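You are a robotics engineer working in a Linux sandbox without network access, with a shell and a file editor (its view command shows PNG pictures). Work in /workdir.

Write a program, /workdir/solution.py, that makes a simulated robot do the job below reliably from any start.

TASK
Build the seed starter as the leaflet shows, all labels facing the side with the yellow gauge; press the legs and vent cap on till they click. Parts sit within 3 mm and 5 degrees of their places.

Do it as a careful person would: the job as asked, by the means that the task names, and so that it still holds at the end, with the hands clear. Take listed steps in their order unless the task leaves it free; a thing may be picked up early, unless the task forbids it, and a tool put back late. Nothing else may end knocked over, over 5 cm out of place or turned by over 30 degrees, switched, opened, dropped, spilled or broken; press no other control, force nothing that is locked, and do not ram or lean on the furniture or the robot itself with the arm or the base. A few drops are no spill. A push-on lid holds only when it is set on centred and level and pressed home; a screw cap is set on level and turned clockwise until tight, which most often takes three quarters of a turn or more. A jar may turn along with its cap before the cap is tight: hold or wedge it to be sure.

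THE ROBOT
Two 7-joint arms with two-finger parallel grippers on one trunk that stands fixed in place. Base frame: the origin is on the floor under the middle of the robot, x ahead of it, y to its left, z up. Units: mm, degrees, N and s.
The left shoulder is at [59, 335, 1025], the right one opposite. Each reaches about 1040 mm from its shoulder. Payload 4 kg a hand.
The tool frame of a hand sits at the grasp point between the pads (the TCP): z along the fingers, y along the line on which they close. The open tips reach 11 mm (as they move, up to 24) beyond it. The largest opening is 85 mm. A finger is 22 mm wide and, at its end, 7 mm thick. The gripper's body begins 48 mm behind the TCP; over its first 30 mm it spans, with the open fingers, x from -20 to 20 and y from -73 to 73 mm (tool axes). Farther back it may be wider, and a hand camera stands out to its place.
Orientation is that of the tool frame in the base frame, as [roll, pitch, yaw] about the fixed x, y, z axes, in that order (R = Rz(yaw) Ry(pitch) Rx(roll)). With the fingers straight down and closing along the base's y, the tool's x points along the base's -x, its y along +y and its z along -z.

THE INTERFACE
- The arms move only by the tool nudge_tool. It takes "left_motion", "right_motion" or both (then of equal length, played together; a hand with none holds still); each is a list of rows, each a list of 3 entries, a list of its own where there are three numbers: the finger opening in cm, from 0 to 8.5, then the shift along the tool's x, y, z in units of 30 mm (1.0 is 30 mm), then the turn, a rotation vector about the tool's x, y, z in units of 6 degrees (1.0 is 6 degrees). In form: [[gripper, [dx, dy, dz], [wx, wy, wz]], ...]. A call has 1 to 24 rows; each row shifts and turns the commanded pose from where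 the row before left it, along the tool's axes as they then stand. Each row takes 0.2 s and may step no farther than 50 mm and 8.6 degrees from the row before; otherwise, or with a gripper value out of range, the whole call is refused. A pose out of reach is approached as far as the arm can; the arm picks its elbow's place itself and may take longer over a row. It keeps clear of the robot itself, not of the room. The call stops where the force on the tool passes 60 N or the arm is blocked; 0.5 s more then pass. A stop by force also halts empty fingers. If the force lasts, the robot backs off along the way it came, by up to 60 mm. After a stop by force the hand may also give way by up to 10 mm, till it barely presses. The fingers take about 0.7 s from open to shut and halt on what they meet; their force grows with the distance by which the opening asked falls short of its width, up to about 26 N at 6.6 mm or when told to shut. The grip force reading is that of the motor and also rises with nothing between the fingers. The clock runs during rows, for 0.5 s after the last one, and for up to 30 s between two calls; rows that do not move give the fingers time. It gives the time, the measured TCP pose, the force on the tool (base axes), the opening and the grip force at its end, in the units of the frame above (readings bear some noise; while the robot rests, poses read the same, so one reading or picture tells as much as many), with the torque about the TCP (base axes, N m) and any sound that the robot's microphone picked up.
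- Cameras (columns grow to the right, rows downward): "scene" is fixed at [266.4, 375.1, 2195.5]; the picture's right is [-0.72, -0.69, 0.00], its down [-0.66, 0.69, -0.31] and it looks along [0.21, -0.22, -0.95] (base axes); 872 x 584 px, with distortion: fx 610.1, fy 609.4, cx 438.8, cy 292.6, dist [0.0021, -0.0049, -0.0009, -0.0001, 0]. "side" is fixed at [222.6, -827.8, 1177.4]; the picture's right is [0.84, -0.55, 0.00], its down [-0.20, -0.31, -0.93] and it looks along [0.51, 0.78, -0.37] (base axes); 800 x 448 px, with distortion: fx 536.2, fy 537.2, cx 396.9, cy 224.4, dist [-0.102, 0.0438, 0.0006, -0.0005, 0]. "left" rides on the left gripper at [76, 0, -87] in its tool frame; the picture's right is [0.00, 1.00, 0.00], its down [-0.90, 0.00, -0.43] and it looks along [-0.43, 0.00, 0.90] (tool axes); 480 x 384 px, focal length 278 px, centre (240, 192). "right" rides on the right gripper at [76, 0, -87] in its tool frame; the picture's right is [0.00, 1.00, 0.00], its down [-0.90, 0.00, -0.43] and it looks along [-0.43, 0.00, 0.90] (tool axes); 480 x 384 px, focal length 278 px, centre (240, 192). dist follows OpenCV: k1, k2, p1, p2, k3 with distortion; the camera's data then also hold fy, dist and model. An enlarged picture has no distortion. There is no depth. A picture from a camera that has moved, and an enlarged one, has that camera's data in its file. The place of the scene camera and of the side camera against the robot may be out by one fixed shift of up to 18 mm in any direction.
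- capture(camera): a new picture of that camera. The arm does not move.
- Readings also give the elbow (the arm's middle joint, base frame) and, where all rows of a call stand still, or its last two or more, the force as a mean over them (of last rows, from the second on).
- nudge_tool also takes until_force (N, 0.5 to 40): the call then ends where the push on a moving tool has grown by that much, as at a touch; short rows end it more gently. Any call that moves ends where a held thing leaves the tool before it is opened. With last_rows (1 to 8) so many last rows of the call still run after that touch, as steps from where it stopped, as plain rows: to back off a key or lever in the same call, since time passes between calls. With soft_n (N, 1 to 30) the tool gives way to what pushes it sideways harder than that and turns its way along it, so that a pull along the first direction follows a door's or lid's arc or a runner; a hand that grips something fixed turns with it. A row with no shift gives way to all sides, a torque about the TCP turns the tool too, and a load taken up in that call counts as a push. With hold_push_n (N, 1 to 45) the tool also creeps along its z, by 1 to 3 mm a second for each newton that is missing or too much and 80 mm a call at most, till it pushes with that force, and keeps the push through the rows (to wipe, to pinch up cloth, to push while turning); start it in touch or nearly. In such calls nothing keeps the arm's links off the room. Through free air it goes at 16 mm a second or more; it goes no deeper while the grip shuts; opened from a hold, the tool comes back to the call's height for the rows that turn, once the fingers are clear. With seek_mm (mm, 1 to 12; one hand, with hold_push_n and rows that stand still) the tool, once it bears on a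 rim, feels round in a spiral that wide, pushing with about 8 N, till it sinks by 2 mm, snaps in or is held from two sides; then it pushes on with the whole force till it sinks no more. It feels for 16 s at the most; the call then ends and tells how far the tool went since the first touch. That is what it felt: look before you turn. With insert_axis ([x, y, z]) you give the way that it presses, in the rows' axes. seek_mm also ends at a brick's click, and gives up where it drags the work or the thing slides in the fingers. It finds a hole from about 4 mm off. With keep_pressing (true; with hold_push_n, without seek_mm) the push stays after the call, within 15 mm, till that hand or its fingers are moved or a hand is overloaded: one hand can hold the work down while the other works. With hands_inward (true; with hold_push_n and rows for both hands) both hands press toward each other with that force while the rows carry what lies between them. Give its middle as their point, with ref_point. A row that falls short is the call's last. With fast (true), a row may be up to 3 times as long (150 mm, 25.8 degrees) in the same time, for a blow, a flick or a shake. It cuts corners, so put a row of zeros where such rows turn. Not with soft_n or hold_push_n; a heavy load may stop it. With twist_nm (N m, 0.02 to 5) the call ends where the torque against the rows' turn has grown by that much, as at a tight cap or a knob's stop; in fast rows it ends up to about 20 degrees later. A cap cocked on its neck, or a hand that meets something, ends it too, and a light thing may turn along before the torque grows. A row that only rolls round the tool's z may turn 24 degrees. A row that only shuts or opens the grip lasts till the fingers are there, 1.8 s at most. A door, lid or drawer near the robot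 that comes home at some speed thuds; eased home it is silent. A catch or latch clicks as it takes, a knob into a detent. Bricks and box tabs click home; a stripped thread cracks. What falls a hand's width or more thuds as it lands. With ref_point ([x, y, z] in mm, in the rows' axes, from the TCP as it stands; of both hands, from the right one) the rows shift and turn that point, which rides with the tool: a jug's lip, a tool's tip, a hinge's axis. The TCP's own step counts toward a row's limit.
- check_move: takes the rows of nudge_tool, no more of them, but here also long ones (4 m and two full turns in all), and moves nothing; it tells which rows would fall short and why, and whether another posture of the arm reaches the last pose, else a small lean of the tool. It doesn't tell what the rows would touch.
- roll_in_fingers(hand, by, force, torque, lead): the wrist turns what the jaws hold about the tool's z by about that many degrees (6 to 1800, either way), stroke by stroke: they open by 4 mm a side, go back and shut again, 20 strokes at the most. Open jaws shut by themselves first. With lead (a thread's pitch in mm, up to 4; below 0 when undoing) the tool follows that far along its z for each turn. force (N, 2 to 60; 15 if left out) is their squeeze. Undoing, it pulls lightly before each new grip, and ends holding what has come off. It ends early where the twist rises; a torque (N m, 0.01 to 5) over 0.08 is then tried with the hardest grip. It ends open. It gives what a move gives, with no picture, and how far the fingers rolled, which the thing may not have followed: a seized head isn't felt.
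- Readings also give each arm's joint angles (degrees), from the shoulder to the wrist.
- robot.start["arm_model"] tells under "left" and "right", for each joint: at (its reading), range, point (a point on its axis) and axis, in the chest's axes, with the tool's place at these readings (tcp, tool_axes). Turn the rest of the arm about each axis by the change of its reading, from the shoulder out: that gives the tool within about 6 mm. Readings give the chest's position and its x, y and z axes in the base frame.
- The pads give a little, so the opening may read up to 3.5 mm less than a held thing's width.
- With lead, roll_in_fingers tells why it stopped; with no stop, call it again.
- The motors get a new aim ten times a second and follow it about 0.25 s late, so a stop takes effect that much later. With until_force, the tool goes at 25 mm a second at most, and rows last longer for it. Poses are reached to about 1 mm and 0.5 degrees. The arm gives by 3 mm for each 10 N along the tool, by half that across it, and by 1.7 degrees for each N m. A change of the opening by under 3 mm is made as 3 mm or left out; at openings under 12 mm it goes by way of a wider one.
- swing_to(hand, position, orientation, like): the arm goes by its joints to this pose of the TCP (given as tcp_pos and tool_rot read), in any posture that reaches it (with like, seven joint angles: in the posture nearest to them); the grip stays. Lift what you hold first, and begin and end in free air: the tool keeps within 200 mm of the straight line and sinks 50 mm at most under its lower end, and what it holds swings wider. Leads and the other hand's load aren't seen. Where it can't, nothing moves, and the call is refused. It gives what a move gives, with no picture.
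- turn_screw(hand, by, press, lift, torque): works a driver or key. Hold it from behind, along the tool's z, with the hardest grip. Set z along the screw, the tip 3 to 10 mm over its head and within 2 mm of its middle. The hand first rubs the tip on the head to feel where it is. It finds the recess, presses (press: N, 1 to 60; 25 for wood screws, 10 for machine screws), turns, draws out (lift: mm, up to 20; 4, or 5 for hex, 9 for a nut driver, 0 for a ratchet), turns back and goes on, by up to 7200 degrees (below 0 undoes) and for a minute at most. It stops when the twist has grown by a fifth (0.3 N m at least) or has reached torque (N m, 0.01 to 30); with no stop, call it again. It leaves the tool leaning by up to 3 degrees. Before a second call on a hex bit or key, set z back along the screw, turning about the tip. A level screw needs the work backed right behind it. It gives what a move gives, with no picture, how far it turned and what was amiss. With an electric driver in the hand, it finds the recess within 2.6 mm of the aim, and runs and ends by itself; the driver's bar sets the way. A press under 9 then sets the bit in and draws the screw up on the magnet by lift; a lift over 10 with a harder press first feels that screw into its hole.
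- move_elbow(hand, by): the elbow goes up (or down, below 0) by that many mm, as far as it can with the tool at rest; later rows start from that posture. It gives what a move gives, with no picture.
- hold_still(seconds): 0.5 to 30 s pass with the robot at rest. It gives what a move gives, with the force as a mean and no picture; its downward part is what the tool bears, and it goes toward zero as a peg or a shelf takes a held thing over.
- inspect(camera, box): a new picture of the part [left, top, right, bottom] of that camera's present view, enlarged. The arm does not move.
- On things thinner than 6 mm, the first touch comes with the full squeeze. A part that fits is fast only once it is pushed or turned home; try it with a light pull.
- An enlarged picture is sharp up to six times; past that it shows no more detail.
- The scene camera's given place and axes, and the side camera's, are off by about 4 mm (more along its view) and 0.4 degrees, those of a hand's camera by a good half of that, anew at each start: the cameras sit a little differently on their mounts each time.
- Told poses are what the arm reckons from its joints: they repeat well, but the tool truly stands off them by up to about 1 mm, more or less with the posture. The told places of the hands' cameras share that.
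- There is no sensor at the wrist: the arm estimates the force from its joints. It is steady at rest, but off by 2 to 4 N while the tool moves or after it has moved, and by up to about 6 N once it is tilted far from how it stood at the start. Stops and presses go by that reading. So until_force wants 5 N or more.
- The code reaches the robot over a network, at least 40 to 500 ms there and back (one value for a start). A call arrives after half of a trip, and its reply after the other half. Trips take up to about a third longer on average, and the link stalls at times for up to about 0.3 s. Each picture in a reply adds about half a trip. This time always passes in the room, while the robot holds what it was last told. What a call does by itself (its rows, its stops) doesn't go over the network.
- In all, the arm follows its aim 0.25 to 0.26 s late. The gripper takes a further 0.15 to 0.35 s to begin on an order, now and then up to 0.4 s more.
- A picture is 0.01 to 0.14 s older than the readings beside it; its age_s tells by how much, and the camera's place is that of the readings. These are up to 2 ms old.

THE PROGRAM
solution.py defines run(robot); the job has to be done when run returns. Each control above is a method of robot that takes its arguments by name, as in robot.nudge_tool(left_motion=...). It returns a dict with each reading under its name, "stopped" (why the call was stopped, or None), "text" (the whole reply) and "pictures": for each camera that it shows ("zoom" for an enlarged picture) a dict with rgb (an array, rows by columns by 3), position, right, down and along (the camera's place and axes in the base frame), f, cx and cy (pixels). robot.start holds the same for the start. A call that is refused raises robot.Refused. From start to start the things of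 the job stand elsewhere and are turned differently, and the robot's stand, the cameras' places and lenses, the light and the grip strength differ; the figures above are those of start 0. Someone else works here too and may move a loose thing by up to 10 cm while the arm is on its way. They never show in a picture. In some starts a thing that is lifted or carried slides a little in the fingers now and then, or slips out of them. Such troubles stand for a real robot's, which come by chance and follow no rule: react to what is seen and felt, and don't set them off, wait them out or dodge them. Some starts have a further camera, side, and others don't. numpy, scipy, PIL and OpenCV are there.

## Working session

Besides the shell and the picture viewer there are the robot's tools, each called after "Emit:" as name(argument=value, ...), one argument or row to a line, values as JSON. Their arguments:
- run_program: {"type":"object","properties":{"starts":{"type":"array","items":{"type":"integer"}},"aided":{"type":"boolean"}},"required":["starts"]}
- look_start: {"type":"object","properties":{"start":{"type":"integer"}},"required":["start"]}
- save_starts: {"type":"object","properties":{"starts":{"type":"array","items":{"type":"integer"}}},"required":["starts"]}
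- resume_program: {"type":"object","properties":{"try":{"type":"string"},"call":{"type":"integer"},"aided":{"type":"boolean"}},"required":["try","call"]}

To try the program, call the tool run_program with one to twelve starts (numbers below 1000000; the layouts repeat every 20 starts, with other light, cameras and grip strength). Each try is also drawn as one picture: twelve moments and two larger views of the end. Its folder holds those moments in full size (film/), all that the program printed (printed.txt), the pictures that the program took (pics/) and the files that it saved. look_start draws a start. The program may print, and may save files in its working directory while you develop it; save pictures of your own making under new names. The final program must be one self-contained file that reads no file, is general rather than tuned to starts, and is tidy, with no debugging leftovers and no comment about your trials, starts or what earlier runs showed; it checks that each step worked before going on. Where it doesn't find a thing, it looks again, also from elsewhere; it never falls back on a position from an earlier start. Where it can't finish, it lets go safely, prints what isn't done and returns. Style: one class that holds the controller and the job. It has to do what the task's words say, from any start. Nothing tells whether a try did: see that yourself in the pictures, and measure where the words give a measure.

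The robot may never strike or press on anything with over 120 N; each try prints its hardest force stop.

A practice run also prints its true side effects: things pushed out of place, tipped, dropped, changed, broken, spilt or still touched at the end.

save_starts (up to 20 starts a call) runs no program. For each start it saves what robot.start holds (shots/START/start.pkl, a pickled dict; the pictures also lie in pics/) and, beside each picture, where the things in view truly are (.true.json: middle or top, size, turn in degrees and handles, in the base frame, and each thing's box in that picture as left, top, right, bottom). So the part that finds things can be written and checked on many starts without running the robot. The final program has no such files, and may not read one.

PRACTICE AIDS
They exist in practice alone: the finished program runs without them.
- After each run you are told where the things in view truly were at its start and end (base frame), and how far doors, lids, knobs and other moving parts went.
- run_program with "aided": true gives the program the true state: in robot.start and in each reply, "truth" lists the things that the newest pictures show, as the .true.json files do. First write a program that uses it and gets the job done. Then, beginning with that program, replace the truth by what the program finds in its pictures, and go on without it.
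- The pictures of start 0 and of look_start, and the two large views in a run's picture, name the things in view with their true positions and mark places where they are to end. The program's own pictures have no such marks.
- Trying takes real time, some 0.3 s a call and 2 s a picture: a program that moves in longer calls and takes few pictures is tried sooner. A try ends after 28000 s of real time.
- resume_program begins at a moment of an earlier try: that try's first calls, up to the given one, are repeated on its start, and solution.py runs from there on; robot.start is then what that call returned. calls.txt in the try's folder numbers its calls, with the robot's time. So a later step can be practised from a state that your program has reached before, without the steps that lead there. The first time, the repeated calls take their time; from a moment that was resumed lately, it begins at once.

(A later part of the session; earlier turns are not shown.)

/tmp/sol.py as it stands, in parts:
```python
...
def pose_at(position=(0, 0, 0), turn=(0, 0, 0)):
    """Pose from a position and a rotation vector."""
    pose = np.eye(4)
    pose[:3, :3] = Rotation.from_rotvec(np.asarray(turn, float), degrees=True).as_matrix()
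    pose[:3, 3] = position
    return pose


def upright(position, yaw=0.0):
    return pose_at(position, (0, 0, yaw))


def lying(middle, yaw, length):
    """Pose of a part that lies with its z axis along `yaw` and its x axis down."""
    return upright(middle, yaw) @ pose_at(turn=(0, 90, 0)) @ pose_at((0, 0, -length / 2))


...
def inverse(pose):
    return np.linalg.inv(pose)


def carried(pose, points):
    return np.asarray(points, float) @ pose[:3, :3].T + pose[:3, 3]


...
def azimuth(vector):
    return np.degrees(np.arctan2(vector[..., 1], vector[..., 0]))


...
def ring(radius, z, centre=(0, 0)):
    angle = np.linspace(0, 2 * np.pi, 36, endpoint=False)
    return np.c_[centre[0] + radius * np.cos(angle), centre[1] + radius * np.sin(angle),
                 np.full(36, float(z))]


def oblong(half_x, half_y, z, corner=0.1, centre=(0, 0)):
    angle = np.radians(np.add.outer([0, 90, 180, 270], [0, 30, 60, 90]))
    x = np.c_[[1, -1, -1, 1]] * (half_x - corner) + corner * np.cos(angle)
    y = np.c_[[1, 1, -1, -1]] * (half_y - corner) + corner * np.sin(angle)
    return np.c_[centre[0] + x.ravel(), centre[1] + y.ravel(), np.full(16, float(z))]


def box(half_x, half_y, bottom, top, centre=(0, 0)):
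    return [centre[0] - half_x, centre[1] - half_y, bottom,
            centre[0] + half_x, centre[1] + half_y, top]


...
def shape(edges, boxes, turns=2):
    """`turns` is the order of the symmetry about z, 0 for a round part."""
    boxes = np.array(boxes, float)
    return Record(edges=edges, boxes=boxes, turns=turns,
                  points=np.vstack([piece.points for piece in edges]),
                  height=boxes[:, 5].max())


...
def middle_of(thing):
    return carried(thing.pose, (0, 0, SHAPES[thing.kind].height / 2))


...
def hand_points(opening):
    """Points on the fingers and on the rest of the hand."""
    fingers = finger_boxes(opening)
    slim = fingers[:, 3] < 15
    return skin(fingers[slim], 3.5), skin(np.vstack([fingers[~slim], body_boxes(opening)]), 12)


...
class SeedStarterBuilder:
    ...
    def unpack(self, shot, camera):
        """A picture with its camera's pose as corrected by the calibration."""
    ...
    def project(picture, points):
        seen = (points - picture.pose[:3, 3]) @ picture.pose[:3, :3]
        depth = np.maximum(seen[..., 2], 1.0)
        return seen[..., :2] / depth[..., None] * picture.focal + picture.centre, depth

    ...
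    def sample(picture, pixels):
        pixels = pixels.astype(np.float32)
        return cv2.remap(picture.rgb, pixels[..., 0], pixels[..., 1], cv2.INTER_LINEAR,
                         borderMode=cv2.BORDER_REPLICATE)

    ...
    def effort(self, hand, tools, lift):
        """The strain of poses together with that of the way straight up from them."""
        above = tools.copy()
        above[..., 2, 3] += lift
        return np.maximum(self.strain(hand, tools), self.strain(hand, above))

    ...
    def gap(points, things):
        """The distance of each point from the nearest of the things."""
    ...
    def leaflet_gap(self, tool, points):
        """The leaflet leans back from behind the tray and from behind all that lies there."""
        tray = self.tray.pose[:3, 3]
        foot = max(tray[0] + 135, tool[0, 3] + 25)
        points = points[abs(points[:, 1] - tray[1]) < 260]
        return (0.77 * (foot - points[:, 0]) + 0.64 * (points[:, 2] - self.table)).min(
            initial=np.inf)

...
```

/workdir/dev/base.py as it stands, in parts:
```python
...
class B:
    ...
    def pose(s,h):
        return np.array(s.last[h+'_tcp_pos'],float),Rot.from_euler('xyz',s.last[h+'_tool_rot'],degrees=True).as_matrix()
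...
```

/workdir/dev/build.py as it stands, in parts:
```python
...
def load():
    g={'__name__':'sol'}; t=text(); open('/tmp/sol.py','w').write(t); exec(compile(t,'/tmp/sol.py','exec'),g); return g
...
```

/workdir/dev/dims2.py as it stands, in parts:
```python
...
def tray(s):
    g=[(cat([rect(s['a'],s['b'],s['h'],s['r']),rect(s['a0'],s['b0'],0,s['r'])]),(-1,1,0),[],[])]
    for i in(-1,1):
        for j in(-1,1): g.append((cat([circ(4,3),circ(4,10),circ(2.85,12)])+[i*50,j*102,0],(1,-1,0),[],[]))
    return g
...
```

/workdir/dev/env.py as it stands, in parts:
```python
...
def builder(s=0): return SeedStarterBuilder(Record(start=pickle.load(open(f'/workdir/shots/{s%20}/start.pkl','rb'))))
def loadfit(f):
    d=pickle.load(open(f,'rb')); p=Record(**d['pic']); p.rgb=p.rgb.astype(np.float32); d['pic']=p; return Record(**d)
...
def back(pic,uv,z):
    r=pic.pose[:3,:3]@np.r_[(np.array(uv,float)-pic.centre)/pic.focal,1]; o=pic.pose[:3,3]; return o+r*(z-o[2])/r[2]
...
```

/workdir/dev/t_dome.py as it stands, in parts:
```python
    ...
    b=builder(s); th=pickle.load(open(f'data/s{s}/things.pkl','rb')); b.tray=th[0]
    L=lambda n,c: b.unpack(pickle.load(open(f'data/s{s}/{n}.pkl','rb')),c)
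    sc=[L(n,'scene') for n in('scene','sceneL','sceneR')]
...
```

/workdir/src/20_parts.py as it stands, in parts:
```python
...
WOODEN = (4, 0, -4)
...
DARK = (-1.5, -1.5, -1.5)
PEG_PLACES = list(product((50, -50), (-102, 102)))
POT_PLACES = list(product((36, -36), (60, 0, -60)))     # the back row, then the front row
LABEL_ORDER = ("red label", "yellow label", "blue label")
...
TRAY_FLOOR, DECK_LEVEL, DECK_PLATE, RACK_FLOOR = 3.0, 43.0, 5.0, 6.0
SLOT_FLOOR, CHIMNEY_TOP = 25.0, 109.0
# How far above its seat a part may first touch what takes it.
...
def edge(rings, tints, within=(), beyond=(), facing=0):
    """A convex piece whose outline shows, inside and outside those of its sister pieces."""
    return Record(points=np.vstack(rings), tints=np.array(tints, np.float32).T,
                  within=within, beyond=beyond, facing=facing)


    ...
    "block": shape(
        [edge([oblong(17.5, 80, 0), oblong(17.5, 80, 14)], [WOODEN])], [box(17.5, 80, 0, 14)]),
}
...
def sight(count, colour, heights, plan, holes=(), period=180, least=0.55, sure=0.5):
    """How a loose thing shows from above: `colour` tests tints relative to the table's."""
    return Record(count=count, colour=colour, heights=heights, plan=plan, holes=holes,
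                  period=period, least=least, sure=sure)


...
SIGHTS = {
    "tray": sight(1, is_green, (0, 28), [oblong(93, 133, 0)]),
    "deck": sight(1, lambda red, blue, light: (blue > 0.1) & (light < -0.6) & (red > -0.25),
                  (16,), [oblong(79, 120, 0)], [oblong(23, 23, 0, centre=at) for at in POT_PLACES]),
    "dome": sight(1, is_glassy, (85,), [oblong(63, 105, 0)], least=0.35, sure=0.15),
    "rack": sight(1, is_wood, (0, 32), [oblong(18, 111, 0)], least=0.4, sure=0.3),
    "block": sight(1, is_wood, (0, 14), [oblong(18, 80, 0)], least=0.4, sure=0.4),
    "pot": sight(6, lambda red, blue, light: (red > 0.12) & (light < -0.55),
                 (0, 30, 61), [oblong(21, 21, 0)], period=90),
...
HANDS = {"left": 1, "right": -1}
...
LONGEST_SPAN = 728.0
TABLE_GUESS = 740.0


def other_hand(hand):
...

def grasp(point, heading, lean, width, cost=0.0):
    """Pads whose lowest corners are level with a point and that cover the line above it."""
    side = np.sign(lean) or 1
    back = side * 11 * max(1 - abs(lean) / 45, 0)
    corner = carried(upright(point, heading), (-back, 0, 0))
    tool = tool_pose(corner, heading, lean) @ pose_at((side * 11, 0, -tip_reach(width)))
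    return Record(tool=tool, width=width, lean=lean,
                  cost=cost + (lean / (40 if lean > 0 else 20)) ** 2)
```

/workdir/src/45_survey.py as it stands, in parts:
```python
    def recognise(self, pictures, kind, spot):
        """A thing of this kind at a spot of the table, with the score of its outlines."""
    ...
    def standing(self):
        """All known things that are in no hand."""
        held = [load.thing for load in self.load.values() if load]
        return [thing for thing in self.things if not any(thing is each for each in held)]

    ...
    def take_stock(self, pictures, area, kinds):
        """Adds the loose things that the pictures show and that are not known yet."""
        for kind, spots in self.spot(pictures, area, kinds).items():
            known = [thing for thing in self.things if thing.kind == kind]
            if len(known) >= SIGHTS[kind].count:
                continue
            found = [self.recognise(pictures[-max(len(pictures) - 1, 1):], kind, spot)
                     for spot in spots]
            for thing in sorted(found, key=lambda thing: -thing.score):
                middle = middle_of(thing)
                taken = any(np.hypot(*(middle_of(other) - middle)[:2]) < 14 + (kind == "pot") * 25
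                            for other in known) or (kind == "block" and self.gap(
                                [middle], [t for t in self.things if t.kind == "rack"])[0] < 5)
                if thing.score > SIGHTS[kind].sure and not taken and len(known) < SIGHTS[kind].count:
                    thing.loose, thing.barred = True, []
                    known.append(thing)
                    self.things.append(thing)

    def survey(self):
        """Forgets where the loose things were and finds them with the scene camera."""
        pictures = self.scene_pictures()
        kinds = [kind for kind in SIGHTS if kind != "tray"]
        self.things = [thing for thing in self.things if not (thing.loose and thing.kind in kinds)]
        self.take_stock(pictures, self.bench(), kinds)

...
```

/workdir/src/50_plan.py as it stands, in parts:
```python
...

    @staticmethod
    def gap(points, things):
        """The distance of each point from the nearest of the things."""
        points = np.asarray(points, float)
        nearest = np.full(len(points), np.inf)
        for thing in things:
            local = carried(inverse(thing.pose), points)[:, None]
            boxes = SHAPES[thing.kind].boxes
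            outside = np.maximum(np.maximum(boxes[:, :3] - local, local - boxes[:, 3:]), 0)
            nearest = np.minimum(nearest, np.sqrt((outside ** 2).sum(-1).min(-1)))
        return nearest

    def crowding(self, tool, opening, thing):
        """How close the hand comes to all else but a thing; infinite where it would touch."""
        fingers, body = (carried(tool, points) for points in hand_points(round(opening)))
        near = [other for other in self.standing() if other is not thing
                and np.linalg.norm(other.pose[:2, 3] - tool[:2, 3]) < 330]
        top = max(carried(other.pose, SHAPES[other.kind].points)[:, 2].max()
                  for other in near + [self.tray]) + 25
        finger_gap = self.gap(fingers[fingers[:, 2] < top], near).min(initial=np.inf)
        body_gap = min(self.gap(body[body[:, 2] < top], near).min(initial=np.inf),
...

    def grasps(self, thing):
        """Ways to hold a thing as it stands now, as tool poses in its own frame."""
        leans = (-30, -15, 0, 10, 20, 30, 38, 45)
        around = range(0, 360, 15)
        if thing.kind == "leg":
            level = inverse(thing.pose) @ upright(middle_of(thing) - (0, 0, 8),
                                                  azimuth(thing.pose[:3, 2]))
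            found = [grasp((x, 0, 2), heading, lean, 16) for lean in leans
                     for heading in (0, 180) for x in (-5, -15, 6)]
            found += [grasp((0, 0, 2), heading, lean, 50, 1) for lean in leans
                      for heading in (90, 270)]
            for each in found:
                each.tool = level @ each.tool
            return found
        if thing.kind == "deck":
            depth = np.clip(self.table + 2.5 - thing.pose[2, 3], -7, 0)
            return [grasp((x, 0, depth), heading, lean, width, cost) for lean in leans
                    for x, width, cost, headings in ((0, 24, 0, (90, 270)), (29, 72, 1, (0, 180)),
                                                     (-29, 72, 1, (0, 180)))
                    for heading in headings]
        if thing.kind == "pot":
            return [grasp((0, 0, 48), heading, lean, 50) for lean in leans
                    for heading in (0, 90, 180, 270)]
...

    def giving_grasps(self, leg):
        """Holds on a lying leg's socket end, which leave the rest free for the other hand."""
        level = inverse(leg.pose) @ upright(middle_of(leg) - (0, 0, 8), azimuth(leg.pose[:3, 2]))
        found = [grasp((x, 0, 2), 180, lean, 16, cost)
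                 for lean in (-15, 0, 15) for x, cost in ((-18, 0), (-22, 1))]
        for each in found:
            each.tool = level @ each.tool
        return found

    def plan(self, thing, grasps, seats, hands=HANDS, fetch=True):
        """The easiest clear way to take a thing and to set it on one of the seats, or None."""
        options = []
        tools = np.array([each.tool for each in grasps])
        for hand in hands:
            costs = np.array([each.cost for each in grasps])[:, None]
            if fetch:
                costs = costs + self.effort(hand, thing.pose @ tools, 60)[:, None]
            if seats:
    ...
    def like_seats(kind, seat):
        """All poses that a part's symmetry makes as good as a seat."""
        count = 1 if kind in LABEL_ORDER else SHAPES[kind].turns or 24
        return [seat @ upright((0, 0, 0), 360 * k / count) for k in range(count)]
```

View /workdir/pics/m.png

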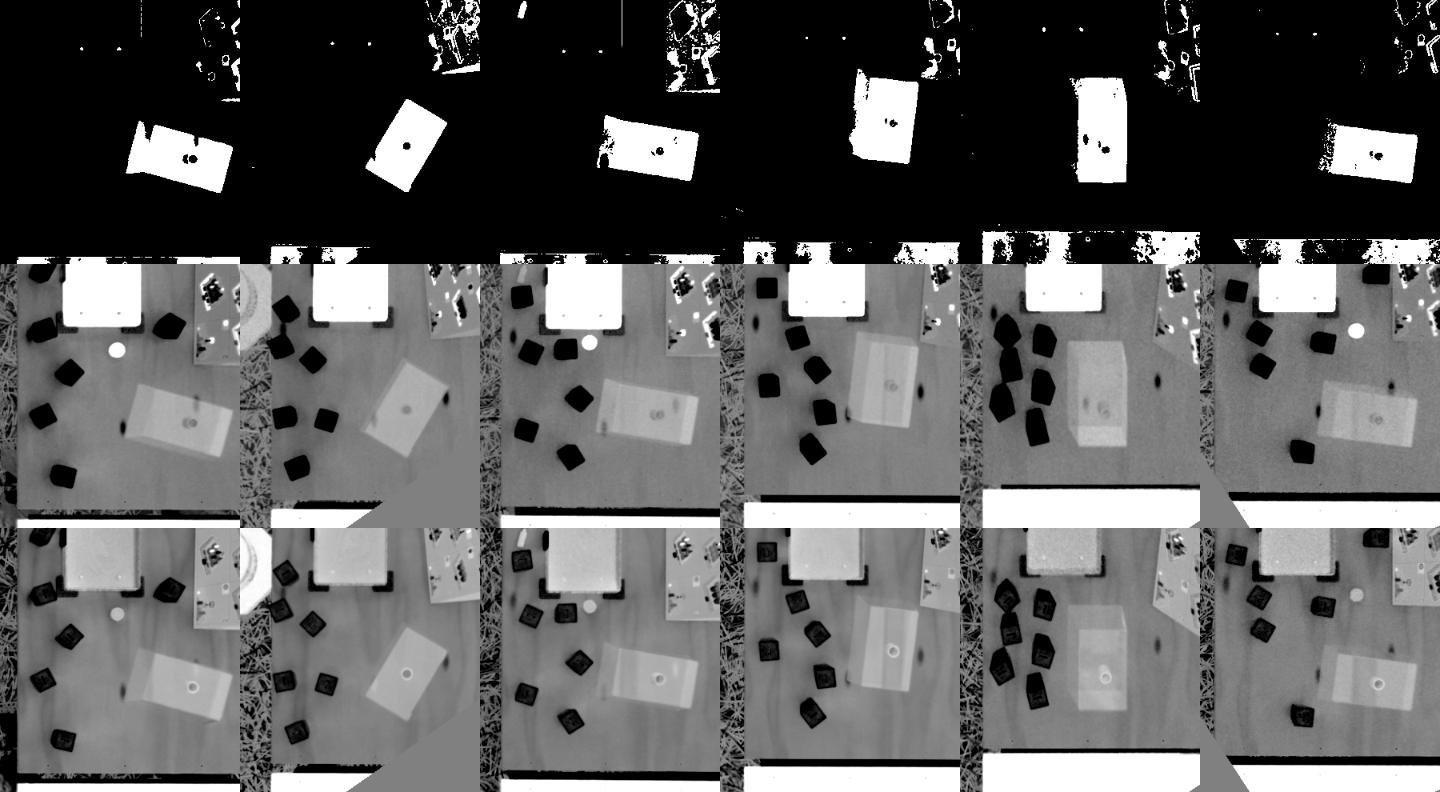

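```bash
cd /workdir && sed -i 's/"dome": sight(1, is_glassy, (85,), \[oblong(63, 105, 0)\], least=0.35, sure=0.15)/"dome": sight(1, is_glassy, (15, 85), [oblong(62, 103, 0)], least=0.35, sure=0.2)/' src/20_parts.py && (python dev/t_stock.py 0 1 2 3 4 5 6 7 8 9 > /tmp/a.txt 2>&1 & python dev/t_stock.py 10 11 12 13 14 15 16 17 18 19 > /tmp/b.txt 2>&1; wait; cat /tmp/a.txt /tmp/b.txt | cut -d';' -f2 | tr '\n' ' ')
```

```text
 dome 0.37(8,-1°)  dome 0.56(4,0°)  dome 0.57(6,0°)  dome 0.87(2,-1°)  dome 0.67(3,0°)  dome 0.64(6,-0°)  dome 0.40(12,-0°)  dome 0.68(8,-0°)  dome 0.69(6,-0°)  dome 0.68(6,0°)  dome 0.39(6,-0°)  dome 0.41(4,1°)  dome 0.70(6,0°)  dome 0.72(6,-1°)  dome 0.73(4,-1°)  dome 0.67(3,-1°)  dome 0.50(4,0°)  dome 0.49(2,-0°)  dome 0.56(19,-1°)  dome 0.59(6,-1°) 
```

```bash
cd /workdir && python - <<'E'
p='src/50_plan.py'; t=open(p).read()
a=t.index('        if thing.kind == "leg":\n            level'); b=t.index('        if thing.kind == "deck":')
t=t[:a]+'''        if thing.kind == "leg":
            return [grasp((0, 0, LEG_HOLD), heading, lean, 16) for lean in leans
                    for heading in around]
'''+t[b:]
t=t.replace('''        found = [grasp((x, 0, 2), 180, lean, 16, cost)
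                 for lean in (-15, 0, 15) for x, cost in ((-18, 0), (-22, 1))]''','''        found = [grasp((x, 0, 2), heading, lean, 16, cost + (heading == 0))
                 for heading, leans in ((180, (-30, -15, 0, 15)), (0, (0, 15, 30)))
                 for lean in leans for x, cost in ((-18, 0), (-22, 1))]''')
open(p,'w').write(t)
p='src/20_parts.py'; t=open(p).read()
t=t.replace('SLOT_FLOOR, CHIMNEY_TOP = 25.0, 109.0','SLOT_FLOOR, CHIMNEY_TOP, LEG_HOLD = 25.0, 109.0, 24.0')
open(p,'w').write(t)
E
cat > dev/t_plan.py <<'E'
import sys; sys.path.insert(0,'dev')
from env import *
def S(p): return 'NONE' if not p else '%s%.1f/%d%s%s%s'%(p.hand[0].upper(),p.cost,p.grasp.lean,'' if p.play==16 else 'p%d'%p.play,'D' if p.drop else '','w%d'%p.grasp.width if p.grasp.width in (18,72) else '')
for s in map(int,sys.argv[1:]):
    t0=time.time(); b=builder(s); b.things=pickle.load(open(f'data/s{s}/things.pkl','rb')); b.tray=b.things[0]; T=b.tray.pose
    loose=lambda k:[t for t in b.things if t.kind==k and t.loose]
    out=['%d %s'%(s,T[:2,3].round())]
    o=[]
    for l in loose('leg'): o.append('|'.join(S(b.plan(l,b.giving_grasps(l),None,[h])) for h in HANDS))
    out.append('give '+' '.join(o)); o=[]
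    for l,pl in zip(loose('leg'),PEG_PLACES):
        seat=T@pose_at((*pl,3)); gs=[grasp((0,0,24),0,lean,16) for lean in (0,10,20,30,38)]
        o.append('|'.join(S(b.plan(l,gs,b.like_seats('leg',seat),[h],False)) for h in HANDS)); l.pose=seat; l.loose=False
    out.append('peg '+' '.join(o))
    steps=[('deck',(0,0,43))]+[('pot',(*p,3)) for p in POT_PLACES]+[(k,(*p,28)) for k,p in zip(LABEL_ORDER*2,POT_PLACES)]+[('dome',(0,0,48)),('cap',(0,0,144))]
    o=[]
    for k,at in steps:
        seat=T@pose_at(at); c=[(b.plan(t,b.grasps(t),b.like_seats(k,seat)),t) for t in loose(k)]
        if not c: o.append(k[:3]+':?'); continue
        p,t=min(c,key=lambda x:x[0].cost if x[0] else 1e9); o.append(k[:3]+':'+S(p)); t.pose=seat; t.loose=False
    print('; '.join(out),'\n     ',' '.join(o),'t%.0f'%(time.time()-t0),flush=True)
E
(python dev/t_plan.py 0 1 2 3 4 5 6 7 8 9 > /tmp/a.txt 2>&1 & python dev/t_plan.py 10 11 12 13 14 15 16 17 18 19 > /tmp/b.txt 2>&1; wait; cat /tmp/a.txt /tmp/b.txt)
```

```text
0 [715.  17.]; give L0.4/0|R1.2/0 NONE|NONE NONE|NONE NONE|NONE; peg L0.6/30|R0.2/20 L0.1/10|R0.6/30 L0.1/10|R0.0/0 L0.0/0|R0.2/20 
      dec:R1.2/20w72 pot:L0.5/20 pot:L3.9/38D pot:R3.5/45D pot:L0.5/10 pot:L1.2/10 pot:L4.7/45D red:L4.3/45 yel:L2.1/30w18 blu:R1.8/38 red:R2.3/20 yel:R0.3/20 blu:R0.1/10 dom:L1.1/38 cap:L0.2/20 t2
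1 [615. -32.]; give NONE|R0.2/0 NONE|R3.9/15p5 L1.6/15|R1.4/0 NONE|R1.7/30; peg L0.2/20|R0.0/0 L0.0/0|R0.1/10 L0.1/10|R0.0/0 L0.0/0|R0.0/0 
      dec:R0.4/20 pot:L0.3/10 pot:R1.0/0 pot:R1.7/20 pot:L0.5/10 pot:L1.0/0 pot:L3.6/38D red:R0.6/10 yel:R0.1/0 blu:R0.1/0 red:R0.1/0 yel:R0.1/0 blu:R0.1/0 dom:L0.2/20 cap:R0.0/0 t2
2 [517. 121.]; give L2.2/0|R0.1/0 NONE|R0.0/0 L1.9/15p5|R4.4/15p5 L1.0/0|R0.0/0; peg L0.0/0|R0.0/0 L0.0/0|R0.2/20 L0.0/0|R0.0/0 L0.0/0|R0.1/10 
      dec:R0.0/0 pot:L0.3/10 pot:L1.0/0 pot:L1.0/0 pot:R0.5/10 pot:L1.0/0 pot:L1.7/0 red:L0.1/0 yel:L0.0/0 blu:L0.1/10 red:L0.1/10 yel:L0.1/10 blu:R0.0/0 dom:L0.0/0 cap:R1.2/0 t3
3 [665.  69.]; give L0.5/15|R0.1/15 NONE|R0.6/0 L5.6/15p5|R1.9/0 L2.9/15p5|R1.9/0p5; peg L0.2/20|R0.1/10 L0.0/0|R0.6/30 L0.0/0|R0.0/0 L0.0/0|R0.2/20 
      dec:R0.3/20 pot:L0.3/10 pot:L1.3/10 pot:L1.8/20 pot:L0.5/10 pot:L1.0/0 pot:NONE red:L1.6/20 yel:L0.2/20 blu:L0.6/30 red:L0.9/38 yel:R0.7/10 blu:R0.1/0 dom:L0.6/30 cap:L2.9/30 t2
4 [615. 120.]; give L1.0/0|R0.0/0 L1.6/0|R0.8/15 NONE|R0.0/0 L1.6/30|R2.8/30; peg L0.1/10|R0.1/10 L0.0/0|R0.6/30 L0.0/0|R0.0/0 L0.0/0|R0.2/20 
      dec:R0.1/10 pot:L0.3/10 pot:L1.0/0 pot:L1.0/0 pot:L0.5/10 pot:L1.0/0 pot:L1.0/0 red:L0.4/0 yel:L0.0/0 blu:L0.1/10 red:L0.2/20 yel:L0.5/20 blu:R0.0/0 dom:L0.1/10 cap:L0.0/0 t2
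5 [566. -32.]; give L0.1/0|R2.3/0 NONE|R0.0/0 NONE|R1.0/0 NONE|R1.0/0; peg L0.1/10|R0.0/0 L0.0/0|R0.1/10 L0.0/0|R0.0/0 L0.0/0|R0.0/0 
      dec:R0.0/0 pot:L0.3/10 pot:L1.0/0 pot:R1.0/0 pot:R0.5/10 pot:L1.0/0 pot:L1.0/0 red:R0.1/0 yel:R0.0/0 blu:R0.1/0 red:R0.1/0 yel:R0.1/0 blu:R0.1/0 dom:L0.0/0 cap:L0.8/0 t3
6 [616.  69.]; give L2.2/0|R1.2/0 NONE|R0.0/0 L0.1/15|R0.3/0 NONE|R6.5/0p5; peg L0.1/10|R0.0/0 L0.0/0|R0.3/20 L0.0/0|R0.0/0 L0.0/0|R0.1/10 
      dec:R0.1/10 pot:L0.3/10 pot:L1.0/0 pot:L1.1/0 pot:L0.5/10 pot:L1.0/0 pot:L1.0/0 red:L0.5/0 yel:L0.0/0 blu:R0.1/10 red:R0.6/10 yel:R0.0/0 blu:R0.0/0 dom:L0.1/10 cap:L0.0/0 t2
7 [612.  69.]; give L0.0/0|R1.0/0 L0.2/0|R1.2/0 NONE|R0.0/0 NONE|NONE; peg L0.1/10|R0.0/0 L0.0/0|R0.2/20 L0.0/0|R0.0/0 L0.0/0|R0.1/10 
      dec:R0.1/10 pot:L0.3/10 pot:L1.0/0 pot:L1.0/0 pot:L0.5/10 pot:L1.0/0 pot:L2.0/20 red:L0.8/10 yel:L0.1/10 blu:R0.1/10 red:R0.6/10 yel:R0.0/0 blu:R0.0/0 dom:L0.0/0 cap:L0.0/0 t2
8 [567.  71.]; give NONE|NONE L0.4/0|R0.1/15 NONE|NONE NONE|NONE; peg L0.0/0|R0.0/0 L0.0/0|R0.2/20 L0.0/0|R0.0/0 L0.0/0|R0.0/0 
      dec:R1.1/10w72 pot:L0.3/10 pot:L1.0/0 pot:L1.0/0 pot:L0.5/10 pot:L1.0/0 pot:L1.0/0 red:L0.4/0 yel:L0.0/0 blu:L0.1/10 red:R0.1/0 yel:R0.1/0 blu:R0.0/0 dom:L0.0/0 cap:L1.1/10 t3
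9 [514.  17.]; give L0.3/0|R0.2/15 L2.2/30|R1.7/-15 NONE|NONE L0.0/0|R0.1/0; peg L0.0/0|R0.0/0 L0.0/0|R0.0/0 L0.0/0|R0.0/0 L0.0/0|R0.0/0 
      dec:R0.0/0 pot:R0.3/10 pot:L1.0/0 pot:L1.0/0 pot:R0.5/10 pot:L1.0/0 pot:L1.0/0 red:R0.1/0 yel:R0.0/0 blu:R0.1/0 red:R0.2/0 yel:R0.0/0 blu:R0.0/0 dom:L0.1/10 cap:L0.1/10 t2
10 [564.  18.]; give NONE|NONE L1.4/0p5|R5.0/0p5 NONE|NONE L4.8/15|R2.4/15; peg L0.1/10|R0.0/0 L0.0/0|R0.1/10 L0.0/0|R0.0/0 L0.0/0|R0.0/0 
      dec:R0.1/10 pot:L0.3/10 pot:L1.0/0 pot:L1.0/0 pot:L0.5/10 pot:L1.0/0 pot:L1.0/0 red:R0.6/10 yel:R0.0/0 blu:R0.2/0 red:R0.1/0 yel:R0.2/0 blu:R0.1/0 dom:L0.1/10 cap:NONE t3
11 [617.  70.]; give NONE|NONE L3.6/15p5|R2.2/0p5 NONE|NONE NONE|R1.0/0; peg L0.1/10|R0.0/0 L0.0/0|R0.3/20 L0.0/0|R0.0/0 L0.0/0|R0.1/10 
      dec:R0.1/10 pot:L0.3/10 pot:L1.0/0 pot:L1.1/0 pot:L0.5/10 pot:L2.3/0p5 pot:L1.0/0 red:L0.7/10 yel:L0.1/10 blu:R0.1/10 red:R0.6/10 yel:R0.0/0 blu:R0.0/0 dom:L0.0/0 cap:L0.1/10 t6
12 [715. 118.]; give L0.4/0|R1.0/0 L1.0/0|R0.3/0 NONE|R0.0/0 NONE|R1.0/0; peg L0.2/20|R0.3/20 L0.1/10|R1.2/38 L0.1/10|R0.1/10 L0.0/0|R0.6/30 
      dec:R1.6/30w72 pot:L0.3/10 pot:L2.9/20 pot:L3.4/38D pot:L0.5/10 pot:L1.0/0 pot:L1.1/10 red:L3.2/20 yel:L1.4/30 blu:L1.8/38 red:L1.0/38 yel:L1.6/38 blu:R0.6/30 dom:L0.2/20 cap:L0.1/10 t2
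13 [711.  67.]; give NONE|NONE L0.0/0|R1.0/0 NONE|NONE L0.1/15|R0.2/15; peg L0.3/20|R0.2/20 L0.1/10|R0.9/38 L0.1/10|R0.0/0 L0.0/0|R0.2/20 
      dec:R0.9/38 pot:L0.3/10 pot:L3.3/38D pot:R3.7/45D pot:L0.5/10 pot:L1.0/0 pot:L2.1/20 red:L3.8/38 yel:L1.6/30 blu:R2.1/45 red:R3.2/30 yel:R0.7/30 blu:R0.3/20 dom:L0.6/30 cap:L0.1/10 t2
14 [665. -79.]; give L1.0/-15|R1.0/0 NONE|NONE NONE|NONE NONE|NONE; peg L0.6/30|R0.0/0 L0.1/10|R0.2/20 L0.2/20|R0.0/0 L0.0/0|R0.0/0 
      dec:R0.6/30 pot:R0.3/10 pot:R1.2/10 pot:R1.0/0 pot:L0.5/10 pot:L1.2/10 pot:R3.3/45D red:R1.9/20 yel:R0.8/10 blu:R0.1/10 red:R0.0/0 yel:R0.2/0 blu:R0.2/0 dom:L0.2/20 cap:L0.2/20 t3
15 [715.  72.]; give NONE|R3.2/-15 L0.0/0|R1.0/0 NONE|NONE NONE|NONE; peg L0.3/20|R0.2/20 L0.1/10|R0.9/38 L0.1/10|R0.0/0 L0.0/0|R0.3/20 
      dec:R0.9/38 pot:L0.3/10 pot:L3.4/38D pot:R3.8/45D pot:L0.5/10 pot:L1.0/0 pot:L1.2/10 red:L3.8/30p5w18 yel:L1.8/38 blu:R2.2/45 red:R3.2/30 yel:R0.7/30 blu:R0.3/20 dom:L0.6/30 cap:L0.1/10 t3
16 [718.  69.]; give NONE|NONE L0.8/0|R1.0/0 NONE|R1.0/0 L0.0/0|R0.7/0; peg L0.4/20|R0.2/20 L0.1/10|R0.9/38 L0.1/10|R0.0/0 L0.0/0|R0.3/20 
      dec:R1.2/20w72 pot:L0.4/10 pot:L3.5/38D pot:L3.9/45D pot:L0.5/10 pot:L1.1/0 pot:L1.3/10 red:L4.0/38 yel:L1.8/20w18 blu:R2.3/45 red:R3.2/38 yel:R0.6/30 blu:R0.3/20 dom:L0.2/20 cap:L0.2/10 t3
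17 [516.  22.]; give NONE|R4.7/0p10 L1.7/15p5|R4.8/-30p5 NONE|R1.7/0 L1.0/0|R0.2/15; peg L0.0/0|R0.0/0 L0.0/0|R0.1/0 L0.0/0|R0.0/0 L0.0/0|R0.0/0 
      dec:R0.0/0 pot:L0.3/10 pot:L1.0/0 pot:L1.0/0 pot:R0.5/10 pot:L1.0/0 pot:L1.0/0 red:R0.1/0 yel:R0.0/0 blu:R0.1/0 red:R0.1/0 yel:R0.2/0 blu:R0.1/0 dom:L0.0/0 cap:L0.1/10 t3
18 [565.  71.]; give L1.1/15|R1.1/0 NONE|NONE NONE|NONE NONE|NONE; peg L0.0/0|R0.0/0 L0.0/0|R0.2/20 L0.0/0|R0.0/0 L0.0/0|R0.0/0 
      dec:R0.0/0 pot:L0.3/10 pot:L1.0/0 pot:L1.0/0 pot:L0.6/0 pot:L1.0/0 pot:L1.1/10 red:L0.9/10 yel:L0.1/10 blu:R0.1/0 red:R0.1/0 yel:R0.1/0 blu:R0.1/0 dom:L0.1/10 cap:L0.0/0 t2
19 [716.  68.]; give NONE|NONE L3.2/0p5|R2.5/0p5 NONE|R0.1/15 NONE|R1.5/15; peg L0.3/20|R0.2/20 L0.1/10|R0.9/38 L0.1/10|R0.0/0 L0.0/0|R0.3/20 
      dec:R1.2/20w72 pot:L0.4/10 pot:L3.5/38D pot:R3.9/45D pot:L0.5/10 pot:L1.1/0 pot:L1.3/10 red:L3.8/30p5w18 yel:L1.9/38 blu:R2.2/45 red:R3.5/30 yel:R0.6/30 blu:R0.3/20 dom:L0.2/20 cap:L0.2/10 t2
```

```bash
cd /workdir && cat > dev/t_legs.py <<'E'
import sys; sys.path.insert(0,'dev')
from env import *
ims=[]
for s in range(20):
    b=builder(s); b.things=pickle.load(open(f'data/s{s}/things.pkl','rb')); b.tray=b.things[0]
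    L=lambda n,c: b.unpack(pickle.load(open(f'data/s{s}/{n}.pkl','rb')),c)
    sc=None
    for l in [t for t in b.things if t.kind=='leg']:
        if b.plan(l,b.giving_grasps(l),None): continue
        sc=sc or [L(n,'scene') for n in('scene','sceneL','sceneR')]
        m=middle_of(l); R=80
        g=np.stack(np.meshgrid(np.arange(R,-R,-.8)+m[1],np.arange(R,-R,-.8)+m[0],[748]),-1)[:,:,0][...,[1,0,2]]
        im=np.zeros(g.shape,np.float32)
        for p in sc:
            u,_=b.project(p,g); ok=((u>1)&(u<np.array(p.rgb.shape[1::-1])-2)).all(-1); im[ok]=b.sample(p,u)[ok]
        im=np.ascontiguousarray(im[:,:,::-1].clip(0,255).astype(np.uint8))
        near=min((b.gap(carried(l.pose,np.vstack([ring(8,z) for z in (0,20,40)])),[t]).min(),t.kind) for t in b.things if t is not l)
        cv2.putText(im,'%d %s %.0f'%(s,near[1][:6],near[0]),(3,14),0,.5,(0,0,255),2); ims.append(im)
while len(ims)%7: ims.append(ims[0]*0)
cv2.imwrite('pics/m.png',np.vstack([np.hstack(ims[i:i+7]) for i in range(0,len(ims),7)]))
E
python dev/t_legs.py
```

```text
(no output)
```

View /workdir/pics/m.png

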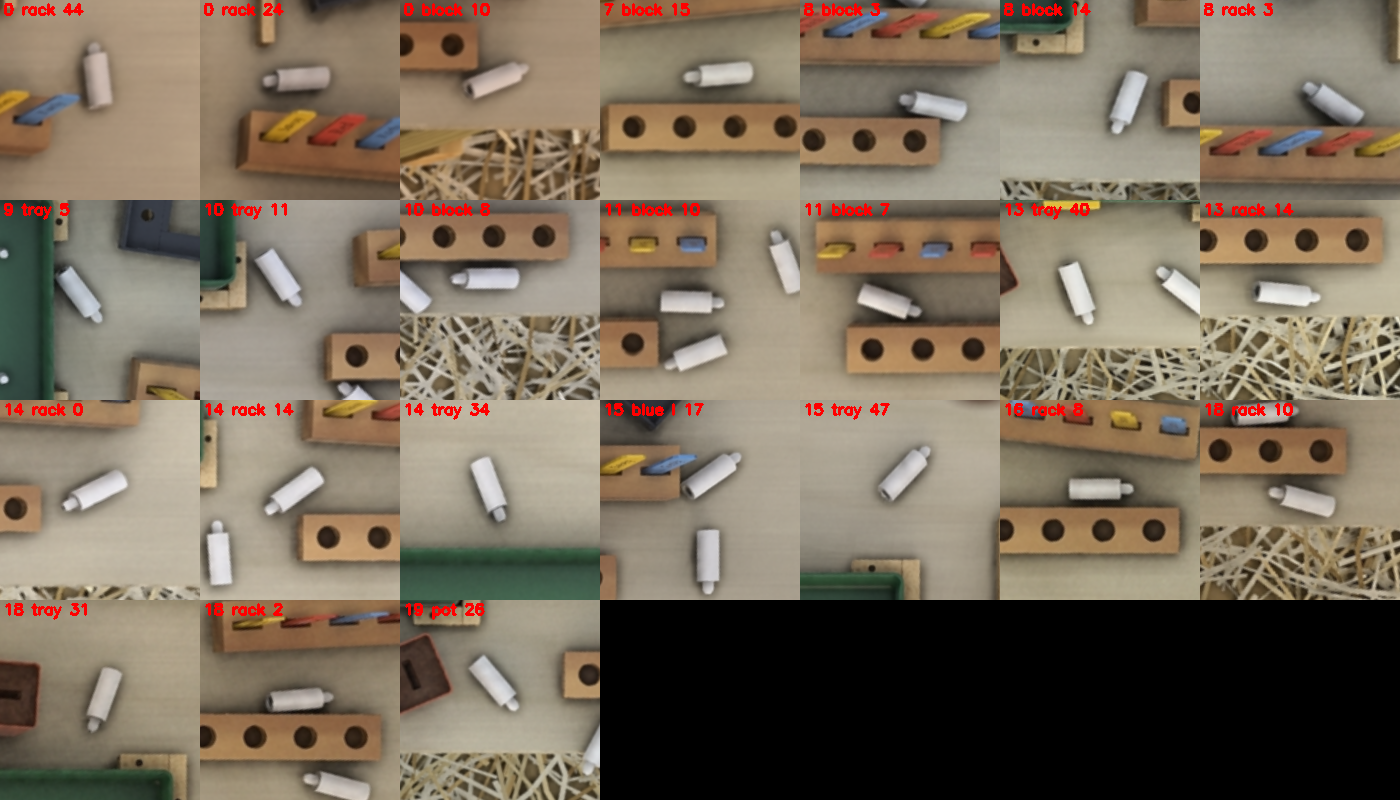

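```bash
cd /workdir && python - <<'E'
import sys; sys.path.insert(0,'dev')
from env import *
d=loadfit('runs/011_start6/f025.pkl')
for u in ((336,449),(417,449),(498,449),(579,449),(319,449),(353,449),(296,416),(622,416),(299,480),(618,480)): print(back(d.pic,np.array(u)/1.6,754.5))
for s in range(20):
    th=pickle.load(open(f'data/s{s}/things.pkl','rb')); T=th[0].pose[:3,3]
    print(s,[(t.kind,(t.pose[:2,3]-T[:2]).round().tolist()) for t in th if t.kind in('rack','block')],(np.mean([t.pose[:2,3] for t in th if 'label' in t.kind],0)-T[:2]).round())
E
```

```text
[ 459.47 -170.01  754.5 ]
[ 459.96 -210.11  754.5 ]
[ 460.44 -250.21  754.5 ]
[ 460.93 -290.32  754.5 ]
[ 459.37 -161.6   754.5 ]
[ 459.57 -178.43  754.5 ]
[ 477.49 -151.05  754.5 ]
[ 479.41 -308.68  754.5 ]
[ 441.28 -150.9   754.5 ]
[ 443.24 -312.46  754.5 ]
0 [('rack', [-84.0, -309.0]), ('block', [-154.0, -297.0])] [ -78. -312.]
1 [('rack', [-42.0, -355.0]), ('block', [-152.0, -300.0])] [ -42. -354.]
2 [('rack', [-70.0, -280.0]), ('block', [-155.0, -296.0])] [ -71. -288.]
3 [('rack', [-73.0, -309.0]), ('block', [-153.0, -305.0])] [ -69. -311.]
4 [('rack', [-88.0, -324.0]), ('block', [-151.0, -300.0])] [ -86. -327.]
5 [('rack', [-88.0, -268.0]), ('block', [-149.0, -300.0])] [ -89. -266.]
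6 [('rack', [-70.0, -261.0]), ('block', [-153.0, -298.0])] [ -70. -267.]
7 [('rack', [-43.0, -297.0]), ('block', [-150.0, -298.0])] [ -39. -302.]
8 [('rack', [-68.0, -307.0]), ('block', [-150.0, -298.0])] [ -71. -313.]
9 [('rack', [-69.0, -312.0]), ('block', [-156.0, -302.0])] [ -67. -315.]
10 [('rack', [-72.0, -352.0]), ('block', [-152.0, -298.0])] [ -68. -356.]
11 [('rack', [-71.0, -306.0]), ('block', [-155.0, -296.0])] [ -71. -312.]
12 [('rack', [-70.0, -270.0]), ('block', [-150.0, -300.0])] [ -70. -268.]
13 [('rack', [-153.0, -327.0]), ('block', [-76.0, -287.0])] [ -68. -322.]
14 [('rack', [-155.0, -336.0]), ('block', [-68.0, -382.0])] [ -61. -340.]
15 [('rack', [-156.0, -328.0]), ('block', [-75.0, -275.0])] [ -69. -314.]
16 [('rack', [-156.0, -328.0]), ('block', [-72.0, -311.0])] [ -66. -281.]
17 [('rack', [-61.0, -318.0]), ('block', [-153.0, -304.0])] [ -60. -325.]
18 [('rack', [-155.0, -335.0]), ('block', [-67.0, -330.0])] [ -59. -366.]
19 [('rack', [-46.0, -289.0]), ('block', [-153.0, -301.0])] [ -43. -288.]
```

```bash
cd /workdir && python - <<'E'
p='src/20_parts.py'; t=open(p).read()
t=t.replace('''        [edge([oblong(17.5, 80, 0), oblong(17.5, 80, 14)], [WOODEN])], [box(17.5, 80, 0, 14)]),''','''        [edge([oblong(18, 80, 0), oblong(18, 80, 14.5)], [WOODEN])]
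        + [edge([ring(8.5, 14.5, (0, y))], [DARK], facing=1) for y in (-60, -20, 20, 60)],
        [box(18, 80, 0, 14.5)]),''')
a=t.index('    "rack": sight('); b=t.index('    "block": sight('); c=t.index('    "pot": sight(')
t=t[:a]+t[b:c].replace('sure=0.4','sure=0.55')+t[a:b]+t[c:]
open(p,'w').write(t)
p='src/45_survey.py'; t=open(p).read()
a=t.index('            known = [thing for thing in self.things if thing.kind == kind]'); b=t.index('    def survey(self)')
t=t[:a]+'''            missing = SIGHTS[kind].count - sum(thing.kind == kind for thing in self.things)
            found = [self.recognise(pictures[-max(len(pictures) - 1, 1):], kind, spot)
                     for spot in spots if missing]
            for thing in sorted(found, key=lambda thing: -thing.score):
                if (missing and thing.score > SIGHTS[kind].sure
                        and self.gap([middle_of(thing)], self.standing())[0] > 3):
                    thing.loose, thing.barred = True, []
                    self.things.append(thing)
                    missing -= 1

'''+t[b:]
open(p,'w').write(t)
E
(python dev/t_stock.py 0 1 2 3 4 5 6 7 8 9 > /tmp/a.txt 2>&1 & python dev/t_stock.py 10 11 12 13 14 15 16 17 18 19 > /tmp/b.txt 2>&1; wait; cat /tmp/a.txt /tmp/b.txt | grep -c '!!'; cat /tmp/a.txt /tmp/b.txt | cut -d';' -f3,4 | tr '\n' '|'); python - <<'E'
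import sys; sys.path.insert(0,'/workdir/dev')
from env import *
for s in range(20):
    th=pickle.load(open(f'/workdir/data/s{s}/things.pkl','rb')); T=th[0].pose[:3,3]
    print(s,[(t.pose[:2,3]-T[:2]).round().tolist() for t in th if t.kind in('block',)],(np.mean([t.pose[:2,3] for t in th if 'label' in t.kind],0)-[t.pose[:2,3] for t in th if t.kind=='rack'][0]).round(),end=' ')
E
```

```text
0
 block 0.79; rack 0.70| block 0.95; rack 0.72| block 0.81; rack 0.88| block 0.74; rack 0.65| block 1.00; rack 0.80| block 0.99; rack 0.74| block 0.76; rack 0.84| block 0.93; rack 0.86| block 0.98; rack 0.76| block 0.73; rack 0.92| block 0.97; rack 0.80| block 0.75; rack 0.95| block 0.99; rack 0.56| block 0.99; rack 0.64| block 0.93; rack 0.62| block 0.97; rack 0.53| block 1.00; rack 0.57| block 0.94; rack 0.56| block 0.89; rack 0.48| block 0.91; rack 0.72|0 [[-154.0, -297.0]] [ 6. -3.] 1 [[-152.0, -299.0]] [-0.  2.] 2 [[-153.0, -296.0]] [-1. -8.] 3 [[-154.0, -302.0]] [ 4. -2.] 4 [[-152.0, -301.0]] [ 2. -4.] 5 [[-150.0, -301.0]] [-1.  2.] 6 [[-151.0, -298.0]] [ 0. -7.] 7 [[-150.0, -298.0]] [ 4. -5.] 8 [[-150.0, -299.0]] [-2. -6.] 9 [[-153.0, -299.0]] [ 3. -3.] 10 [[-152.0, -298.0]] [ 4. -4.] 11 [[-154.0, -296.0]] [ 0. -6.] 12 [[-151.0, -300.0]] [0. 2.] 13 [[-153.0, -296.0]] [ 5. -4.] 14 [[-155.0, -302.0]] [ 1. -6.] 15 [[-155.0, -298.0]] [ 2. -4.] 16 [[-155.0, -295.0]] [-1. -6.] 17 [[-153.0, -301.0]] [ 1. -6.] 18 [[-156.0, -301.0]] [ 4. -4.] 19 [[-153.0, -299.0]] [3. 1.] 
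```

```bash
cd /workdir && python - <<'E'
p='src/50_plan.py'; t=open(p).read()
a=t.index('    def giving_grasps'); b=t.index('    def plan(')
t=t[:a]+'''    @staticmethod
    def level_frame(leg):
        """The frame under a lying leg's middle with x towards its pin, in the leg's own."""
        return inverse(leg.pose) @ upright(middle_of(leg) - (0, 0, 8), azimuth(leg.pose[:3, 2]))

    def giving_grasps(self, leg):
        """Holds on a lying leg's socket end, which leave the rest free for the other hand."""
        return [grasp((x, 0, 2), heading, lean, 16, cost + (heading == 0), self.level_frame(leg))
                for heading, leans in ((180, (-30, -15, 0, 15)), (0, (0, 15, 30)))
                for lean in leans for x, cost in ((-18, 0), (-22, 1))]

    def freeing_grasps(self, leg):
        """All holds on a lying leg: by its sides, by its pin or by its ends."""
        holds = [((x, 0, 2), (0, 180), 16, abs(x + 5) / 15) for x in (-27, -18, -5, 8, 17)]
        holds += [((0, y, 2), (90, 270), 50, 1 + abs(y) / 6) for y in (-6, 0, 6)]
        holds += [((28, 0, 2), (0, 180), 8, 3)]
        return [grasp(point, heading, lean, width, cost, self.level_frame(leg))
                for point, headings, width, cost in holds for heading in headings for lean in LEANS]

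'''+t[b:]
t=t.replace("        leans = (-30, -15, 0, 10, 20, 30, 38, 45)\n","").replace("for lean in leans\n                    for heading in around]\n        if thing.kind == \"deck\"","for lean in LEANS\n                    for heading in around]\n        if thing.kind == \"deck\"")
a=t.index('    def grasps('); b=t.index('    @staticmethod\n    def level_frame')
t=t[:a]+t[a:b].replace('in leans','in LEANS')+t[b:]
open(p,'w').write(t)
p='src/20_parts.py'; t=open(p).read()
t=t.replace('def grasp(point, heading, lean, width, cost=0.0):','def grasp(point, heading, lean, width, cost=0.0, frame=np.eye(4)):')
t=t.replace('''    return Record(tool=tool, width=width, lean=lean,
''','''    return Record(tool=frame @ tool, pivot=frame @ upright(np.add(point, (0, 0, 8)), heading),
                  width=width, lean=lean,
''')
t=t.replace('TABLE_GUESS = 740.0\n','TABLE_GUESS = 740.0\nLEANS = (-45, -30, -15, 0, 10, 20, 30, 38, 45)\n')
open(p,'w').write(t)
p='dev/t_plan.py'; t=open(p).read()
t=t.replace('''    for l in loose('leg'): o.append('|'.join(S(b.plan(l,b.giving_grasps(l),None,[h])) for h in HANDS))''','''    for l in loose('leg'):
        p=b.plan(l,b.giving_grasps(l),None)
        if p and p.cost<3: o.append(S(p)); continue
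        seats=[lying(T[:3,3]+(0,0,11),yaw,50)@inverse(b.level_frame(l)) for yaw in range(0,360,30)]
        seats=[upright(T[:3,3]+(0,0,3),yaw)@inverse(b.level_frame(l)) for yaw in range(0,360,30)]
        q=b.plan(l,b.freeing_grasps(l),seats); o.append('(%s>%s w%s)'%(S(p),S(q),q and q.grasp.width))''').replace("out.append('peg '+' '.join(o))","")
t=t.replace("print('; '.join(out),'\\n     ',' '.join(o),","print('; '.join(out),' '.join(x for x in o if 'NONE' in x),")
open(p,'w').write(t)
E
(python dev/t_plan.py 0 1 2 3 4 5 6 7 8 9 > /tmp/a.txt 2>&1 & python dev/t_plan.py 10 11 12 13 14 15 16 17 18 19 > /tmp/b.txt 2>&1; wait; cat /tmp/a.txt /tmp/b.txt)
```

```text
0 [715.  17.]; give L0.4/0 (NONE>R2.5/10 w50) (NONE>R4.1/10 w50) (NONE>R2.5/10 w50)  t4
1 [615. -32.]; give R0.3/0 (R4.2/15p5>R6.3/20p10 w16) R1.4/0 R1.7/30  t3
2 [517. 121.]; give R0.1/0 R0.0/0 L1.4/0p5 R0.0/0  t3
3 [665.  69.]; give R0.1/15 R0.6/0 R1.9/0 (R3.3/0p5>L2.3/20 w50) pot:NONE t4
4 [615. 120.]; give R0.0/0 R0.8/15 R0.0/0 L1.6/30  t3
5 [566. -32.]; give L0.1/0 R0.0/0 R1.0/0 R1.0/0  t4
6 [616.  69.]; give R1.1/0 R0.0/0 L0.1/15 (R6.5/0p5>R2.1/0 w50)  t3
7 [612.  69.]; give L0.0/0 L0.2/0 R0.0/0 (NONE>R2.1/0 w50)  t3
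8 [567.  71.]; give (NONE>L2.3/20 w50) R0.1/15 (NONE>L3.4/0 w16) (NONE>NONE wNone)  t5
9 [514.  17.]; give R0.2/15 R1.7/-15 (NONE>L5.3/0 w16) L0.0/0  t3
10 [564.  18.]; give (NONE>L5.6/0p5 w16) L1.4/0p5 (NONE>L4.7/0p5 w50) R2.4/15 cap:NONE t4
11 [617.  70.]; give (NONE>R2.7/0 w50) R2.2/0p5 (NONE>NONE wNone) R1.0/0  t7
12 [715. 118.]; give L0.4/0 R0.3/0 R0.0/0 R1.0/0  t2
13 [711.  67.]; give (NONE>L2.1/10 w50) L0.0/0 (NONE>L2.3/20 w50) L0.0/0  t3
14 [665. -79.]; give L1.0/-15 R2.4/15 (R3.6/15p5>R3.1/10 w50) (NONE>R3.1/20 w16)  t4
15 [715.  72.]; give R0.0/0 L0.0/0 (NONE>R4.1/20 w16) (NONE>L5.2/45 w16)  t3
16 [718.  69.]; give (NONE>L3.5/30 w50) L0.8/0 R1.0/0 L0.0/0  t4
17 [516.  22.]; give (R4.7/0p10>L3.3/10 w50) L1.9/15p5 R1.7/0 R0.2/15  t4
18 [565.  71.]; give L1.9/15 (L6.5/15p5>L3.1/0 w50) (NONE>NONE wNone) (NONE>NONE wNone)  t4
19 [716.  68.]; give (NONE>L3.2/20 w16) (R3.5/0p5>L2.0/10 w16) R0.1/15 R1.5/15  t4
```

```bash
cd /workdir && cat > dev/t_none.py <<'E'
import sys; sys.path.insert(0,'dev')
from env import *
from PIL import Image
ims=[]
for s,kind in ((8,'leg'),(11,'leg'),(18,'leg'),(10,'cap'),(3,'pot')):
    b=builder(s); b.things=pickle.load(open(f'data/s{s}/things.pkl','rb')); b.tray=b.things[0]
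    L=lambda n,c: b.unpack(pickle.load(open(f'data/s{s}/{n}.pkl','rb')),c)
    sc=[L(n,'scene') for n in('scene','sceneL','sceneR')]
    for l in [t for t in b.things if t.kind==kind]:
        gs=b.freeing_grasps(l) if kind=='leg' else b.grasps(l)
        p=b.plan(l,gs,None)
        if p and kind!='cap' and (kind=='leg' or p.cost<2): continue
        res=[]
        for g in gs:
            tool=l.pose@g.tool
            if min(b.effort(h,tool,60) for h in HANDS)>20: continue
            f,bd=(carried(tool,x) for x in hand_points(round(max(g.width+5,12))))
            near=[t for t in b.things if t is not l]
            fg=min((round(b.gap(f,[t]).min(),1),t.kind) for t in near); bg=min((round(b.gap(bd,[t]).min(),1),t.kind) for t in near)
            res.append((min(fg[0]/.8,bg[0]/6),g.width,g.lean,fg,bg,round(b.leaflet_gap(tool,bd)),round(bd[:,2].min()-740)))
        print(s,kind,(middle_of(l)-b.tray.pose[:3,3]).round(),p and p.cost)
        for r in sorted(res)[::-1][:4]: print('    ',r[1:])
        m=middle_of(l); R=110
        g=np.stack(np.meshgrid(np.arange(R,-R,-.7)+m[1],np.arange(R,-R,-.7)+m[0],[748]),-1)[:,:,0][...,[1,0,2]]
        im=np.zeros(g.shape,np.float32)
        for p in sc:
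            u,_=b.project(p,g); ok=((u>1)&(u<np.array(p.rgb.shape[1::-1])-2)).all(-1); im[ok]=b.sample(p,u)[ok]
        im=np.ascontiguousarray(im[:,:,::-1].clip(0,255).astype(np.uint8)); cv2.putText(im,'%d'%s,(3,14),0,.5,(0,0,255),2); ims.append(im)
while len(ims)%4: ims.append(ims[0]*0)
cv2.imwrite('pics/m.png',np.vstack([np.hstack(ims[i:i+4]) for i in range(0,len(ims),4)]))
E
python dev/t_none.py 2>&1 | sed 's/np.float64//g'
```

```text
Traceback (most recent call last):
  File "/workdir/dev/t_none.py", line 20, in <module>
    res.append((min(fg[0]/.8,bg[0]/6),g.width,g.lean,fg,bg,round(b.leaflet_gap(tool,bd)),round(bd[:,2].min()-740)))
                                                           ~~~~~^^^^^^^^^^^^^^^^^^^^^^^^
OverflowError: cannot convert float infinity to integer
```

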